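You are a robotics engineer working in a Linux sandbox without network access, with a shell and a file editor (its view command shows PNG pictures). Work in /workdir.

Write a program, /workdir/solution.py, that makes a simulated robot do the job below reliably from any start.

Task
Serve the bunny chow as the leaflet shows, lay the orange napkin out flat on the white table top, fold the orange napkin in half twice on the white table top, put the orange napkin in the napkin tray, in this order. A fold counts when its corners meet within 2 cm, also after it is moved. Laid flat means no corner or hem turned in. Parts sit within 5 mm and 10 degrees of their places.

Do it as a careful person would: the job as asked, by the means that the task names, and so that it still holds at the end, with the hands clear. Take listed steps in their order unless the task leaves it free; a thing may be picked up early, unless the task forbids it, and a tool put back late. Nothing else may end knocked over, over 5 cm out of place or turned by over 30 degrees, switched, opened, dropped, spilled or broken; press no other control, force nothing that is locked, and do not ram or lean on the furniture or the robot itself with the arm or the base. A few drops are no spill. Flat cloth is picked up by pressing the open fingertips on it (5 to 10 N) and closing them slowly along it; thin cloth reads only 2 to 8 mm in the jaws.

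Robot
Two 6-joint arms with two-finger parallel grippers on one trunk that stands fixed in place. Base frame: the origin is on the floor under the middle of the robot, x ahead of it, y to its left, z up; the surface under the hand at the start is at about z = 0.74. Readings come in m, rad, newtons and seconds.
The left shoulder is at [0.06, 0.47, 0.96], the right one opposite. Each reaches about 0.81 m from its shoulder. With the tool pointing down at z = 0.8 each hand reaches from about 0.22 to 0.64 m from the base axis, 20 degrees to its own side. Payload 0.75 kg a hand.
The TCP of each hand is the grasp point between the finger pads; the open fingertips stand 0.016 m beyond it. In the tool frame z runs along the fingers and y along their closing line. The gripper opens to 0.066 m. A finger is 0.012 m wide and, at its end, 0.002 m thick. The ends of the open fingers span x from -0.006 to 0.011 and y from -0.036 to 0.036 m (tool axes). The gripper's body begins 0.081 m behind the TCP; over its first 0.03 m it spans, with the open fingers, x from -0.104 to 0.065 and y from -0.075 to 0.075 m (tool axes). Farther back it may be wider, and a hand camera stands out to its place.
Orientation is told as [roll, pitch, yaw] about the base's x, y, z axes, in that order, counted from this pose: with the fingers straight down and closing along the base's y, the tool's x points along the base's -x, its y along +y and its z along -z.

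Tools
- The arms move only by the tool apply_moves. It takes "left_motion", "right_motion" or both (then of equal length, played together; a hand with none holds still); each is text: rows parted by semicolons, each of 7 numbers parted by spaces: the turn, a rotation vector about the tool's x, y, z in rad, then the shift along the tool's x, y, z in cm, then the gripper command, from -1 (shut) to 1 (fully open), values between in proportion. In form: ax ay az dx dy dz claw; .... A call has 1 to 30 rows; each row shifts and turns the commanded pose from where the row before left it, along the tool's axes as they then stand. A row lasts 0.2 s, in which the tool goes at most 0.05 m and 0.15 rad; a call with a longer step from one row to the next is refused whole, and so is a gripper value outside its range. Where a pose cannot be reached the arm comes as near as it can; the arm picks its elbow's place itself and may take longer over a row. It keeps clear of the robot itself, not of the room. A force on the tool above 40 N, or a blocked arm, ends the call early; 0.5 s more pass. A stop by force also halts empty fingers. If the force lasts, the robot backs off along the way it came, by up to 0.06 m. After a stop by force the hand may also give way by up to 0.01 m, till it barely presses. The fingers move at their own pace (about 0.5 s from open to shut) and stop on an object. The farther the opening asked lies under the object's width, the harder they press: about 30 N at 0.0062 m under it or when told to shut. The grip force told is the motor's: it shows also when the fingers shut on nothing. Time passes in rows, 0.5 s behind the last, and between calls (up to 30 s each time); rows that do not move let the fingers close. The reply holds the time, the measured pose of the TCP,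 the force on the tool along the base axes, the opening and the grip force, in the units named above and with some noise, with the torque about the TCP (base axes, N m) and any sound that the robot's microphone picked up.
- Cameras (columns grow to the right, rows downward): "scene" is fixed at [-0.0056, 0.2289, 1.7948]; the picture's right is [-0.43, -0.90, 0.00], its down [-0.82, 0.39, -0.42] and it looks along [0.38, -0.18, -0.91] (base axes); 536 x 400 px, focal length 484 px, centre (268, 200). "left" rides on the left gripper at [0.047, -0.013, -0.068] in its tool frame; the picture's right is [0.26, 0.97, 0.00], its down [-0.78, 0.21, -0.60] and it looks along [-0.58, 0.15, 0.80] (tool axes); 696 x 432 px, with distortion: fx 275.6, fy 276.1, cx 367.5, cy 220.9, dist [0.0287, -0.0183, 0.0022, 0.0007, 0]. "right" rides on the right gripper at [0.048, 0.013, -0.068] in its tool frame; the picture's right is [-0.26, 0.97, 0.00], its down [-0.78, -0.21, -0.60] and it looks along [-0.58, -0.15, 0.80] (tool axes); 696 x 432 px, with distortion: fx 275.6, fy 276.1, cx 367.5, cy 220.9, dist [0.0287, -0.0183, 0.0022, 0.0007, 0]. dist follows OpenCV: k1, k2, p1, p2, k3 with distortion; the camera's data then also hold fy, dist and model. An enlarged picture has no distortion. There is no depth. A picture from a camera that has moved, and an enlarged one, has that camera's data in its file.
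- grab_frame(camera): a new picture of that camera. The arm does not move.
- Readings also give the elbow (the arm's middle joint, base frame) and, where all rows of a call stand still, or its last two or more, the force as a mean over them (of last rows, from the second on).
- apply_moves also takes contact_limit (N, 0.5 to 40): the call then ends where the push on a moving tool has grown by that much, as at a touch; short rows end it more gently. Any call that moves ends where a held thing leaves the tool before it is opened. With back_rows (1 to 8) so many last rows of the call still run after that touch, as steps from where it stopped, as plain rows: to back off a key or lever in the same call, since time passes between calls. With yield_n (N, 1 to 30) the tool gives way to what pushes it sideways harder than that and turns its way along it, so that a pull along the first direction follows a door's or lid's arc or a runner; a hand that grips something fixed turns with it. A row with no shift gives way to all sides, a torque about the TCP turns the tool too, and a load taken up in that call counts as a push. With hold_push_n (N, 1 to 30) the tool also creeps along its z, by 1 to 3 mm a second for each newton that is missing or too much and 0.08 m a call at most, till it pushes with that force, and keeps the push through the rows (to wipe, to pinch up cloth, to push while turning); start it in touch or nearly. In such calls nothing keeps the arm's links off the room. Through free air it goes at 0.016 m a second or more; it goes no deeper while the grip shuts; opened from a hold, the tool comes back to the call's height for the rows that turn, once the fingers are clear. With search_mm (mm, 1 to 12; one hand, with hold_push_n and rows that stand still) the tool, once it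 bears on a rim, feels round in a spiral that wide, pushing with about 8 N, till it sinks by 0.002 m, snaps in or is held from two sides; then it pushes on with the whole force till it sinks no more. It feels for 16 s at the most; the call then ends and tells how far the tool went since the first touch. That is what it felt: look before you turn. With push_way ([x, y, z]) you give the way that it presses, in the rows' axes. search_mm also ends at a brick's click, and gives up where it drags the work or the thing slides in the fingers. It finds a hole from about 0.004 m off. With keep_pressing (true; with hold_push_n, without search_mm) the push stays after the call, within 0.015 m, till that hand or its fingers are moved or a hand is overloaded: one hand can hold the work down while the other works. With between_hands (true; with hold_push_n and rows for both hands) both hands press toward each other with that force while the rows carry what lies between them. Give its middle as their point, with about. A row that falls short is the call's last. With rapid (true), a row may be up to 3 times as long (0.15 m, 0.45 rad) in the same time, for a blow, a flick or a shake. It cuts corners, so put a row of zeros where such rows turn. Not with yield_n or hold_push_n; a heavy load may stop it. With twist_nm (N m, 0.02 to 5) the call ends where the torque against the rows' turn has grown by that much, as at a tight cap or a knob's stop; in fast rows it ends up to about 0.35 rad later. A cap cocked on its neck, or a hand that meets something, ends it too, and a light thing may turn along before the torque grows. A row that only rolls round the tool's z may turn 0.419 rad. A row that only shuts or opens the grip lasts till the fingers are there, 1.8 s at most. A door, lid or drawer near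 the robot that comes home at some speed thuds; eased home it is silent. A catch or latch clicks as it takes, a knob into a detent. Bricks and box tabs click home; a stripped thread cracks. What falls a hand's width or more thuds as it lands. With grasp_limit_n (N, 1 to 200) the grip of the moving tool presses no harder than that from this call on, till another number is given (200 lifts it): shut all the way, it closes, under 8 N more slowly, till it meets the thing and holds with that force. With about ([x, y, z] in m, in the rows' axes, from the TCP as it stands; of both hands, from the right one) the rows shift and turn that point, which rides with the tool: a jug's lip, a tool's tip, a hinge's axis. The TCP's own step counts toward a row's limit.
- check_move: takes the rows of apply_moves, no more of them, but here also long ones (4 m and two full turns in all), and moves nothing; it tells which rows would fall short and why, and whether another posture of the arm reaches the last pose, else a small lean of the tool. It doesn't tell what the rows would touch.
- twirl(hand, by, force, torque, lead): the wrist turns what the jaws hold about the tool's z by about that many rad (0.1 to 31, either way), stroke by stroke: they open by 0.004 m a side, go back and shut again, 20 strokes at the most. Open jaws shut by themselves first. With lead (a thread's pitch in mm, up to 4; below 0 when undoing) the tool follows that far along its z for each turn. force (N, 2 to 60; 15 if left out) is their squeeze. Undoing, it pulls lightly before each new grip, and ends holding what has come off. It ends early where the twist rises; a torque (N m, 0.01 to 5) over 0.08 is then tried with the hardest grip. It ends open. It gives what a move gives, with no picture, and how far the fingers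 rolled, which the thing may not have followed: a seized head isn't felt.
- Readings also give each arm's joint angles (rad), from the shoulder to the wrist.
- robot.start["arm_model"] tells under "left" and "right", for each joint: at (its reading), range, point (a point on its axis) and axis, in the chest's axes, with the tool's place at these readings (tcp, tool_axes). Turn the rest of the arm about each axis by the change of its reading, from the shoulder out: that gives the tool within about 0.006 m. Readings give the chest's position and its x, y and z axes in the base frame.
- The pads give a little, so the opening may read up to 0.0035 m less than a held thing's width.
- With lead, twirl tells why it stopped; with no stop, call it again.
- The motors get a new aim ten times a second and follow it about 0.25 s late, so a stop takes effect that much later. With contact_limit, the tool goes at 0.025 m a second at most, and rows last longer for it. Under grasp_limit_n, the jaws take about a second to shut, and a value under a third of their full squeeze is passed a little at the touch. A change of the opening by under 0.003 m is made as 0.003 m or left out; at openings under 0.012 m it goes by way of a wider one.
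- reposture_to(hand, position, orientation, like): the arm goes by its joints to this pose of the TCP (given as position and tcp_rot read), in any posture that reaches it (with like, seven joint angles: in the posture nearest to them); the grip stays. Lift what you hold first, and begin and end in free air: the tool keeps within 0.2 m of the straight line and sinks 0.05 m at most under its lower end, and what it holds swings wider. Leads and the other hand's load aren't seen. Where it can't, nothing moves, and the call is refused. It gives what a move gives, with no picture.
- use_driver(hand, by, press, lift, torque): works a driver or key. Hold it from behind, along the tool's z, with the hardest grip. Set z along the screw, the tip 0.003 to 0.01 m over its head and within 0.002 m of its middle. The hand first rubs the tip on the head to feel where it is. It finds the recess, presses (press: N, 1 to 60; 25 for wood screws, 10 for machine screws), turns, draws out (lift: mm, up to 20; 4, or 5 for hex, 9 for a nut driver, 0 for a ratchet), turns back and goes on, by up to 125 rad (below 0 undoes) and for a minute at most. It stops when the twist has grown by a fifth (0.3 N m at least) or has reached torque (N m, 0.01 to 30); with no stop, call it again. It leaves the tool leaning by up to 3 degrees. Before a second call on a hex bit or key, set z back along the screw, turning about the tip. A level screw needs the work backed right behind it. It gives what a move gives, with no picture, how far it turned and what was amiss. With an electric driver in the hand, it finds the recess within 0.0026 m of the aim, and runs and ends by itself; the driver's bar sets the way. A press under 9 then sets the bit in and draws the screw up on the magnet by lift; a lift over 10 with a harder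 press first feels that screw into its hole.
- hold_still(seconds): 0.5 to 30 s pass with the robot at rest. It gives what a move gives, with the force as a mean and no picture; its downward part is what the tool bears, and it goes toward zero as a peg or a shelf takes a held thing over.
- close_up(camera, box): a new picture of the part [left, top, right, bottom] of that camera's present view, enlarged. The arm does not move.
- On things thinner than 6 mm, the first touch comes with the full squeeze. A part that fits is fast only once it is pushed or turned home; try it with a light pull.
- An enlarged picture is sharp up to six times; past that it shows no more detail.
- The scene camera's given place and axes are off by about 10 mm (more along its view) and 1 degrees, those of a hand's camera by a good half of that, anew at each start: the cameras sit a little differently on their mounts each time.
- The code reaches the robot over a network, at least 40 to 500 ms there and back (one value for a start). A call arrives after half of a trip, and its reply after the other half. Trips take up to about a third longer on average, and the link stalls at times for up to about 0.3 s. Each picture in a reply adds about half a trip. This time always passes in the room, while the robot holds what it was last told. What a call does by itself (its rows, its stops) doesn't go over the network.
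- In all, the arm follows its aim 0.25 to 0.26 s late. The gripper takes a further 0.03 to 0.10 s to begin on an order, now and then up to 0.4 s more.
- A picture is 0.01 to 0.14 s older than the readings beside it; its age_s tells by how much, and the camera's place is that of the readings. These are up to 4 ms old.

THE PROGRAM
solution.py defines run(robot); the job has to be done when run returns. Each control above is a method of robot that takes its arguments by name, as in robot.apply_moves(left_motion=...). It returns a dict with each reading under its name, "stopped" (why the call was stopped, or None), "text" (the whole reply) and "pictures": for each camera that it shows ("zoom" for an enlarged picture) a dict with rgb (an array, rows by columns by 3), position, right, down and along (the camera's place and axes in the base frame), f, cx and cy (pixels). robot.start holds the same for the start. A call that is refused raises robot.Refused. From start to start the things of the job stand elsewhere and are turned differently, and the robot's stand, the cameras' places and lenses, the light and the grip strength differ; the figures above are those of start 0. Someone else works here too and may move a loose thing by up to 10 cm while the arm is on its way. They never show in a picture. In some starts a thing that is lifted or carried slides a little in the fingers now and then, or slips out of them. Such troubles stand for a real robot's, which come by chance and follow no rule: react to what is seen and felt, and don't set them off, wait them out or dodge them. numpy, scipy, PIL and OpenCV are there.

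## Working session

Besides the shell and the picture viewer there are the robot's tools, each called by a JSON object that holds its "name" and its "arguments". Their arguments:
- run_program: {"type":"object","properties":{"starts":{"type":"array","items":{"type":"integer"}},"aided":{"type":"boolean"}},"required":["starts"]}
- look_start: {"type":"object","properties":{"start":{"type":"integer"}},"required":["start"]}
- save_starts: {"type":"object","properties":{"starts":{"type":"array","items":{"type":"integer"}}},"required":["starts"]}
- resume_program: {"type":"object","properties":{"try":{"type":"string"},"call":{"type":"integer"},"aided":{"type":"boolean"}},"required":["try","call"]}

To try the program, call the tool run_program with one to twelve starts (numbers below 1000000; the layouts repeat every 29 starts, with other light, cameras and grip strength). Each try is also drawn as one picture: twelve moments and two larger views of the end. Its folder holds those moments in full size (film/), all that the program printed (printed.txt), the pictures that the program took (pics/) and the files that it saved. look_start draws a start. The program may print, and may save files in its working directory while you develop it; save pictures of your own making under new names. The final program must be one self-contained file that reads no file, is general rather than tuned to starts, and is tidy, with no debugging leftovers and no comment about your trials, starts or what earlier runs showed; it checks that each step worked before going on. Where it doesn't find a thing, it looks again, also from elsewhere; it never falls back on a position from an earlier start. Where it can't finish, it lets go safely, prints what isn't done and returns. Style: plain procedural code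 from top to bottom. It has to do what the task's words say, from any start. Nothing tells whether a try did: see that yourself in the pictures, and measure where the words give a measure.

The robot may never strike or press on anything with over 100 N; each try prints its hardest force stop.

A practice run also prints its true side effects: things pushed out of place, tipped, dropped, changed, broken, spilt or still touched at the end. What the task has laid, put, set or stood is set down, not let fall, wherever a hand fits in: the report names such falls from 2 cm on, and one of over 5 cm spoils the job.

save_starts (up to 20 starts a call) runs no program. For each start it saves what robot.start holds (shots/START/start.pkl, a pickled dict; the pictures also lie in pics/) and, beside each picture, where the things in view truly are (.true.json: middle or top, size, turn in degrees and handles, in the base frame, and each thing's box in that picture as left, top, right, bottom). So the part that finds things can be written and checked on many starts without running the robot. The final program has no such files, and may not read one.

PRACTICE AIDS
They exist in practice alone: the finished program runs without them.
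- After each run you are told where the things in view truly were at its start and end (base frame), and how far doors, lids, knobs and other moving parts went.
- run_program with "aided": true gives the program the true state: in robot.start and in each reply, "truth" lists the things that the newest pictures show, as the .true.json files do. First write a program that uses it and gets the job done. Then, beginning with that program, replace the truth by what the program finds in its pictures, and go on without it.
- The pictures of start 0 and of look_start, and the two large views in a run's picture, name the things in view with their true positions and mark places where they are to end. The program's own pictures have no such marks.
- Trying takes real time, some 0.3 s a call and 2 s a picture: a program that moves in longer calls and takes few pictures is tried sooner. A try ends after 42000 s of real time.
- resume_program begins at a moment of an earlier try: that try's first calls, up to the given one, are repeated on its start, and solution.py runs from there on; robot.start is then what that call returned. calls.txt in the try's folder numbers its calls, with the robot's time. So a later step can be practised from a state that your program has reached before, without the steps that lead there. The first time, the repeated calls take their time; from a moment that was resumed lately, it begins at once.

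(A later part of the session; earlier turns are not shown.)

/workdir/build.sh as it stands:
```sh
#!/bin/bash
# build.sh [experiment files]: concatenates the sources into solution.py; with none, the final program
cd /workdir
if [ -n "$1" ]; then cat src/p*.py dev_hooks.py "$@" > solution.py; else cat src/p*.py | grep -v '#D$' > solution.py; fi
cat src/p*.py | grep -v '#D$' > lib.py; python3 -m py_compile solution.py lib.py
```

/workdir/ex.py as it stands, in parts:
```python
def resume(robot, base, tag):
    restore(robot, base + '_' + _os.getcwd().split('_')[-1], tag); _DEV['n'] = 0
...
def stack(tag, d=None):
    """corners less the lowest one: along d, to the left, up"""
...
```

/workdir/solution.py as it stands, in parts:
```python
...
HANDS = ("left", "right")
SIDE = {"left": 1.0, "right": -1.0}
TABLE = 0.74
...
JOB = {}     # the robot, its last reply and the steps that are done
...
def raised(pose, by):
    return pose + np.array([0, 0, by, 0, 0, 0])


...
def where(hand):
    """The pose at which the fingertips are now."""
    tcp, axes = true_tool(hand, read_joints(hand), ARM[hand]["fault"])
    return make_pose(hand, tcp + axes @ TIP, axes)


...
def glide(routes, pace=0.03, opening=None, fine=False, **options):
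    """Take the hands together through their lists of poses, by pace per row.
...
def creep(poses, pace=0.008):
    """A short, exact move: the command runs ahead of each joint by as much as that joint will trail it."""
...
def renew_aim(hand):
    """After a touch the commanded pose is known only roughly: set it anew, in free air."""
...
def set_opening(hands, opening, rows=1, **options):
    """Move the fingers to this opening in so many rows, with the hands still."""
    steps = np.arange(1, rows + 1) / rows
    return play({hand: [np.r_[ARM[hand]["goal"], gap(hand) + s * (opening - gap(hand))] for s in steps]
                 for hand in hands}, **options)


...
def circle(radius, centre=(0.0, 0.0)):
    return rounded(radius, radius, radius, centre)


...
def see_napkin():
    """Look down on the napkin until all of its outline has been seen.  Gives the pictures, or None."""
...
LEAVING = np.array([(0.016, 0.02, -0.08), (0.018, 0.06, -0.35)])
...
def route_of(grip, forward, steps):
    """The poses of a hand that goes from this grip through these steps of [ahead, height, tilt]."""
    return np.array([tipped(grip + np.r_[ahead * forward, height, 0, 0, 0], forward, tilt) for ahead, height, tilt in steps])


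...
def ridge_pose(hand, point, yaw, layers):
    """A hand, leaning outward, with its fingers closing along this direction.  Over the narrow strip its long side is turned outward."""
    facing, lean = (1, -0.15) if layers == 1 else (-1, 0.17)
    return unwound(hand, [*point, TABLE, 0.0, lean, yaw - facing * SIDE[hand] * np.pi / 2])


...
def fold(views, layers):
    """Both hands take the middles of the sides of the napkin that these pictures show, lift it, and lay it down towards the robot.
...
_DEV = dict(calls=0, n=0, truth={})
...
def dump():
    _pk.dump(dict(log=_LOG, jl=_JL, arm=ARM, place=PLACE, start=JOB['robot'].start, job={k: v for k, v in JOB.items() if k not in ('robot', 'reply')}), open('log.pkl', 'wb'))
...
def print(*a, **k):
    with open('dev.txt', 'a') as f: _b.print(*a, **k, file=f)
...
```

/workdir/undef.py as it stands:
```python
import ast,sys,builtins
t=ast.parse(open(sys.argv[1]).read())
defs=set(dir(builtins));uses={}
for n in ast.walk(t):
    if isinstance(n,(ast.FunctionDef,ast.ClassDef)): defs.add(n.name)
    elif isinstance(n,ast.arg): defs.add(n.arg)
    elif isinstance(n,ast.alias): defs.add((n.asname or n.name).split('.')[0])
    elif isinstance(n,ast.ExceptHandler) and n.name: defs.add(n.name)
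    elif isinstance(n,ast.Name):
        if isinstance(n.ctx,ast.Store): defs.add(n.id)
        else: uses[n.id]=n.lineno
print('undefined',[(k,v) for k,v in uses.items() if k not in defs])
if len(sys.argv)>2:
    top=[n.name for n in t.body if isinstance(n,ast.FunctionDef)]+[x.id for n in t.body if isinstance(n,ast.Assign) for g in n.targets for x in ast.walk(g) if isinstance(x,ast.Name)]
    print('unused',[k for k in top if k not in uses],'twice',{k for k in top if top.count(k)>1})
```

```bash
cd /workdir; ls -d runs/18*; cat runs/180_start76/dev.txt | sed -E 's/[0-9]>[0-9]: //g' | cut -c1-140
```

```text
runs/180_start76
FOLD 2 1,2,-1 -292,1,-1 -290,5,2 | z 2 top 6 max 293
   middle right ahead 1 taken 2 hem -0 score 0.65
   middle left ahead -1 taken 2 hem 3 score 0.56
   middle right ahead 0 taken 2 hem 4 score 0.61
   lag 0 {'left': 0.044, 'right': np.float64(0.047000000000000035)}
   touch [ 1 -2  3] 7N 42 [2 2 3] 6N 45 loose [12, 15] gap [(0.003, 5), (0.0023, 26)] 0 [5, 4]
   pinched U 32 L 31 shift 3/2 y 3,2 top 19
LIFTED 2 seen [[123, 124], [122, 121]] true [112 118 115 120] [-28 -24 -31 -25] h [45, 45] [0.0017, 0.0023] True
   cost [601, 601] [0.42 0.06 0.74 0.   0.17 1.63] [ 0.43 -0.05  0.74  0.    0.17 -1.51]
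PATH a
   hang 106 -7,8,-6 -16,4,-9 -21,1,-2 | z 29 top 169 max 21
   at [133, 137] [0.0017, 0.0023] -4,6,-5 -5,0,-8 -28,0,-1 | z 11 top 152 max 28
   at [104, 105] [0.0017, 0.0023] -21,5,-1 -36,7,0 -57,-1,0 | z 1 top 122 max 57
   at [92, 93] [0.0017, 0.0023] -18,5,0 -34,9,0 -43,6,0 | z 1 top 109 max 43
   at [77, 79] [0.0017, 0.0023] -13,6,-2 -27,8,-2 -29,6,-1 | z 3 top 95 max 29
   at [47, 49] [0.0017, 0.0023] -14,4,0 -25,4,0 -25,1,5 | z 1 top 64 max 26
   at [33, 34] [0.0017, 0.0023] -15,4,0 -25,2,0 -25,-1,5 | z 1 top 50 max 26
   at [23, 23] [0.0017, 0.0023] -14,4,0 -24,1,0 -23,-2,6 | z 1 top 39 max 24
   at [16, 16] [0.0017, 0.0023] -15,4,0 -23,-1,0 -23,-4,6 | z 1 top 32 max 25
   at [11, 10] [0.002, 0.0023] -14,5,0 -22,-1,0 -20,-6,6 | z 1 top 26 max 22
PATH taut
   hang 107 -5,7,-5 -9,4,-8 -21,2,-1 | z 26 top 166 max 21
   at [131, 137] [0.0017, 0.0023] -2,7,-5 -7,0,-7 -21,0,-2 | z 13 top 152 max 21
   at [106, 106] [0.0017, 0.0023] -17,5,0 -26,1,0 -50,-27,0 | z 1 top 122 max 57
   at [92, 94] [0.0017, 0.0023] -16,4,-1 -26,1,-1 -41,-25,-1 | z 2 top 110 max 48
   at [78, 80] [0.0017, 0.0023] -16,4,-1 -26,0,-1 -32,-14,-1 | z 2 top 95 max 35
   at [48, 50] [0.0017, 0.0023] -15,5,0 -25,1,0 -29,-8,3 | z 1 top 66 max 30
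   at [34, 36] [0.0017, 0.0023] -16,4,0 -26,1,0 -29,-7,3 | z 1 top 51 max 30
   at [24, 24] [0.0017, 0.0023] -16,4,0 -25,0,0 -26,-7,4 | z 1 top 40 max 27
   at [16, 16] [0.0017, 0.0023] -15,4,0 -24,1,0 -25,-7,4 | z 1 top 32 max 26
   at [12, 11] [0.002, 0.0023] -14,4,0 -22,0,0 -21,-9,5 | z 1 top 27 max 23
PATH slack
   hang 107 -7,6,-3 -10,-1,-6 -18,-1,2 | z 27 top 168 max 18
   at [132, 136] [0.0017, 0.0023] -7,6,-3 -10,-2,-5 -18,0,1 | z 11 top 152 max 18
   at [103, 105] [0.0017, 0.0023] -14,3,0 -21,-1,0 -36,-2,0 | z 1 top 121 max 36
   at [90, 92] [0.0017, 0.0023] -13,4,-1 -24,1,-1 -29,-2,0 | z 2 top 108 max 29
   at [75, 77] [0.0017, 0.0023] -13,4,-1 -25,2,-1 -27,-2,3 | z 2 top 93 max 27
   at [44, 47] [0.0017, 0.0023] -13,4,0 -25,2,0 -25,-3,6 | z 1 top 63 max 26
   at [31, 32] [0.0017, 0.0023] -13,4,0 -24,1,0 -24,-4,6 | z 1 top 47 max 25
   at [19, 20] [0.0017, 0.0023] -13,4,0 -23,1,0 -22,-4,6 | z 1 top 36 max 24
   at [14, 13] [0.0017, 0.0023] -13,4,0 -23,1,0 -21,-4,7 | z 1 top 29 max 23
   at [12, 7] [0.002, 0.0023] -13,4,0 -22,2,0 -15,-6,7 | z 1 top 23 max 22
PATH high
   hang 107 -5,7,-3 -9,6,-6 -14,2,1 | z 29 top 169 max 14
   at [136, 135] [0.0017, 0.0023] -3,7,-5 -7,6,-7 -31,1,0 | z 10 top 151 max 31
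   at [104, 106] [0.0017, 0.0023] -14,4,0 -23,4,0 -41,-1,0 | z 1 top 122 max 41
   at [92, 93] [0.0017, 0.0023] -15,4,-2 -26,4,-2 -32,-4,-1 | z 3 top 109 max 33
   at [76, 78] [0.0017, 0.0023] -14,4,-1 -26,4,-1 -29,-4,2 | z 2 top 94 max 30
   at [46, 49] [0.0017, 0.0023] -14,4,0 -26,4,0 -27,-5,5 | z 1 top 64 max 28
   at [32, 33] [0.0017, 0.0023] -14,4,0 -24,4,0 -25,-5,6 | z 1 top 49 max 27
   at [21, 23] [0.0017, 0.0023] -14,4,0 -22,4,0 -22,-5,6 | z 1 top 39 max 24
   opened -14,3,0 -22,3,0 -23,-6,6 | z 1 top 34 max 24
   off -14,3,0 -22,3,0 -23,-6,6 | z 1 top 32 max 24
L4 share 0.241 [0.79 0.83 0.79 0.63] [-9. -3. -1.  3.] 490,-80,1 482,-81,1 468,-79,1 490,-71,7 open 0.26 top 32 d01,12,23,30,02,13 [8, 14, 2
   CHECK 4 ok true 24
F2 max 24 rel 0,-9,-6 -8,-10,-6 -22,-8,-6 c3 [490. -71.   7.] open 0.26 top 32
```

```bash
cd /workdir; cat > e69.py <<'E'
_ld=lay_down
def trial(name,hang,span,steps,forward,first,back=True,mode='creep'):
    steps=np.array(steps);steps=np.c_[steps,np.interp(steps[:,0],[0,.19],[.14,.34])]
    R={h:np.vstack([first[h],route_of(ridge_pose(h,hang+[0,SIDE[h]*span/2],0.,2),forward,steps)]) for h in HANDS}
    print('PATH',name)
    glide({h:r[:2] for h,r in R.items()},pace=.015);stack('   hang %s'%[round((where(h)[2]-TABLE)*1e3) for h in R])
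    for k in range(2,len(steps)+1):
        if mode=='creep': creep({h:r[k] for h,r in R.items()},pace=.012)
        else: glide({h:r[k] for h,r in R.items()},pace=.012)
        stack('   at %s %s'%((steps[k-1,:2]*1e3).round().astype(int),[(round((hang[0]-where(h)[0])*1e3),round((where(h)[2]-TABLE)*1e3)) for h in R]))
    if back: glide({h:[raised(r[-3],.03),raised(r[3],.03)] for h,r in R.items()},pace=.015)
    return R
A=[(0,.162),(.012,.14),(.03,.128),(.055,.119),(.08,.11),(.105,.097),(.135,.066),(.165,.034),(.19,.012)]
B=[(0,.165),(.02,.158),(.05,.144),(.08,.131),(.105,.116),(.135,.082),(.165,.044),(.19,.012)]
C=[(0,.162),(.012,.136),(.04,.124),(.07,.116),(.1,.108),(.125,.092),(.15,.06),(.175,.028),(.19,.012)]
def lay_down(routes,forward):
    if len(routes)==1 or len(_DEV['stack'][2])<3: return _ld(routes,forward)
    hang,span=_DEV['hang'];first={h:r[0] for h,r in routes.items()}
    for name,steps,mode,back in (('A',A,'creep',1),('B',B,'glide',1),('C',C,'creep',1),('A',A,'creep',0)):
        R=trial(name,hang,span,steps,forward,first,back,mode);first={h:r[1] for h,r in R.items()}
    set_opening(HANDS,0.02,2);stack('   opened')
    glide({h:route_of(r[-1],forward,LEAVING) for h,r in R.items()},pace=.012);stack('   off')
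    for h in HANDS: renew_aim(h)
    JOB["cloth"]=np.mean([r[-1,:2] for r in R.values()],0)-0.055*forward+circle(0.1)
def run(robot):
    resume(robot,'179','turned');_DEV['att']=9
    views=see_napkin();fold(views,2);dump()
E
./build.sh ex.py e67.py e69.py && python3 undef.py solution.py
```

```text
undefined []
```

{"name": "resume_program", "arguments": {"try": "179_start76", "call": 425, "aided": true}}

```text
start 76: the program ran to its end; ended at 752 s after 71 calls; force stops 0; side effects: none; picture: runs/181_start76/film.png
truly, at the start (base frame, m): serving board middle [0.306, -0.125, 0.748], turned -90.0 degrees; curry-filled loaf middle [0.442, -0.175, 0.77], turned 12.0 degrees; bread plug middle [0.345, -0.348, 0.752], turned 112.0 degrees; sambal spoon middle [0.429, 0.043, 0.746], turned 166.0 degrees; carrot sambal dish middle [0.554, -0.131, 0.756], turned 107.0 degrees; chutney dish middle [0.519, -0.326, 0.756], turned -150.0 degrees; raita dish middle [0.436, -0.08, 0.756], turned -36.0 degrees; orange napkin middle [0.399, 0.205, 0.76], its own corners [[0.387, 0.225, 0.741], [0.353, 0.15, 0.753], [0.387, 0.083, 0.744], [0.484, 0.277, 0.741]], 28% lying open; white table top top [0.506, 0.09, 0.74], turned -90.0 degrees; tray top [0.313, 0.453, 0.745], turned -93.0 degrees; napkin tray middle [0.313, 0.453, 0.754], turned -93.0 degrees; leaflet middle [0.717, -0.097, 0.873], turned -91.0 degrees
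truly, at the end (base frame, m): serving board middle [0.314, -0.278, 0.748], turned -89.0 degrees; curry-filled loaf middle [0.314, -0.213, 0.779], turned -89.0 degrees; bread plug middle [0.316, -0.211, 0.812], turned -89.0 degrees; sambal spoon middle [0.26, -0.318, 0.755], turned -88.0 degrees; carrot sambal dish middle [0.364, -0.289, 0.765], turned 18.0 degrees; chutney dish middle [0.366, -0.353, 0.765], turned 117.0 degrees; raita dish middle [0.311, -0.322, 0.765], turned -21.0 degrees; orange napkin middle [0.401, -0.007, 0.743], its own corners [[0.475, -0.074, 0.741], [0.469, -0.078, 0.741], [0.457, -0.079, 0.742], [0.474, -0.074, 0.746]], 25% lying open; white table top top [0.506, 0.09, 0.74], turned -90.0 degrees; tray top [0.313, 0.453, 0.745], turned -93.0 degrees; napkin tray middle [0.313, 0.453, 0.754], turned -93.0 degrees; leaflet middle [0.717, -0.097, 0.873], turned -91.0 degrees
```

```bash
cd /workdir; cat runs/181_start76/dev.txt | sed -E 's/[0-9]>[0-9]: //g' | cut -c1-140
```

```text
FOLD 2 1,2,-1 -292,0,-1 -290,3,2 | z 2 top 6 max 293
   middle right ahead 1 taken 2 hem -1 score 0.67
   middle left ahead 0 taken 2 hem 3 score 0.56
   middle right ahead -1 taken 2 hem 3 score 0.60
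   lag 0 {'left': 0.044, 'right': np.float64(0.047000000000000014)}
   touch [ 1 -1  3] 8N 42 [1 2 3] 7N 45 loose [12, 14] gap [(0.0026, 26), (0.0023, 26)] 0 [4, 4]
   pinched U 32 L 33 shift 4/3 y -4,2 top 20
LIFTED 2 seen [[120, 120], [121, 121]] true [114 121 115 121] [-22 -21 -24 -20] h [46, 43] [0.0026, 0.0023] True
   cost [601, 601] [0.42 0.06 0.74 0.   0.17 1.63] [ 0.43 -0.05  0.74  0.    0.17 -1.52]
PATH A
   hang [153, 154] -12,8,-3 -14,3,-6 -19,7,3 | z 27 top 170 max 20
   at [ 12 140] [(11, 136), (16, 131)] -9,6,-3 -12,1,-3 -37,8,2 | z 4 top 148 max 38
   at [ 30 128] [(31, 129), (31, 128)] -15,4,0 -21,1,0 -20,2,2 | z 1 top 144 max 21
   at [ 55 119] [(55, 120), (55, 119)] -14,0,-3 -21,-1,-3 -25,3,-2 | z 4 top 134 max 25
   at [ 80 110] [(80, 111), (79, 112)] -12,0,-2 -18,-2,-2 -23,3,-1 | z 3 top 127 max 23
   at [105  97] [(104, 97), (105, 98)] -12,-1,-2 -18,-3,-2 -23,2,-2 | z 3 top 114 max 23
   at [135  66] [(135, 67), (134, 67)] -12,0,-1 -18,-2,-1 -23,1,3 | z 2 top 83 max 23
   at [165  34] [(164, 36), (166, 34)] -11,-1,0 -17,-2,0 -20,-2,4 | z 1 top 49 max 21
   at [190  12] [(189, 13), (190, 13)] -11,-1,0 -17,-3,0 -18,-3,5 | z 1 top 28 max 19
PATH B
   hang [156, 157] -6,6,-3 -7,1,-5 -17,5,3 | z 30 top 173 max 18
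   at [ 20 158] [(23, 135), (23, 136)] -6,5,-4 -8,1,-5 -14,3,2 | z 10 top 152 max 14
   at [ 50 144] [(54, 122), (54, 123)] -12,4,-2 -18,-1,-2 -22,1,0 | z 3 top 139 max 22
   at [ 80 131] [(84, 111), (85, 112)] -11,1,-2 -17,-4,-2 -22,-1,-1 | z 3 top 128 max 22
   at [105 116] [(109, 98), (110, 99)] -12,1,-1 -18,-3,-1 -22,-2,-1 | z 2 top 115 max 22
   at [135  82] [(140, 65), (140, 68)] -11,1,0 -17,-4,0 -21,-3,4 | z 1 top 83 max 22
   at [165  44] [(167, 39), (167, 39)] -10,1,-1 -16,-4,-1 -19,-4,3 | z 2 top 54 max 20
   at [190  12] [(189, 11), (188, 14)] -11,0,-1 -16,-5,-1 -17,-6,4 | z 2 top 29 max 19
PATH C
   hang [153, 154] -5,6,-3 -7,0,-5 -15,5,2 | z 27 top 170 max 16
   at [ 12 136] [(12, 131), (13, 130)] -5,5,-3 -9,1,-3 -23,5,1 | z 4 top 146 max 23
   at [ 40 124] [(39, 124), (39, 124)] -17,4,-1 -23,2,-1 -23,4,0 | z 2 top 140 max 23
   at [ 70 116] [(70, 117), (69, 116)] -15,1,-2 -20,-2,-2 -23,1,-1 | z 3 top 132 max 23
   at [100 108] [(100, 110), (100, 111)] -16,0,-2 -20,-3,-2 -24,0,-2 | z 3 top 126 max 24
   at [125  92] [(124, 92), (125, 92)] -15,1,-1 -20,-3,-1 -23,0,1 | z 2 top 107 max 23
   at [150  60] [(150, 61), (150, 61)] -14,1,0 -19,-3,0 -22,-2,4 | z 1 top 76 max 23
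   at [175  28] [(175, 28), (174, 29)] -14,0,-1 -19,-4,-1 -20,-4,3 | z 2 top 44 max 21
   at [190  12] [(189, 12), (190, 14)] -12,0,-1 -17,-4,-1 -18,-5,4 | z 2 top 29 max 19
PATH A
   hang [152, 153] -7,7,-3 -8,2,-5 -21,6,2 | z 26 top 169 max 22
   at [ 12 140] [(12, 135), (13, 134)] -4,8,-3 -6,3,-4 -21,7,1 | z 7 top 150 max 22
   at [ 30 128] [(30, 129), (29, 128)] -19,7,0 -25,3,0 -30,6,2 | z 1 top 144 max 30
   at [ 55 119] [(55, 120), (56, 119)] -19,3,-2 -26,0,-2 -31,2,-1 | z 3 top 135 max 31
   at [ 80 110] [(79, 111), (79, 111)] -18,1,-1 -24,-2,-1 -28,0,-1 | z 2 top 126 max 28
   at [105  97] [(105, 97), (105, 98)] -16,1,-1 -22,-3,-1 -26,-1,-1 | z 2 top 113 max 26
   at [135  66] [(135, 67), (135, 68)] -14,1,-1 -20,-3,-1 -23,-1,3 | z 2 top 83 max 23
   at [165  34] [(165, 35), (165, 34)] -14,0,-1 -19,-4,-1 -21,-5,3 | z 2 top 49 max 22
   at [190  12] [(190, 13), (189, 13)] -12,1,-1 -17,-4,-1 -18,-5,3 | z 2 top 28 max 19
   opened -12,0,-1 -18,-4,-1 -18,-5,4 | z 2 top 25 max 19
   off -12,0,-1 -18,-4,-1 -17,-4,4 | z 2 top 17 max 19
```

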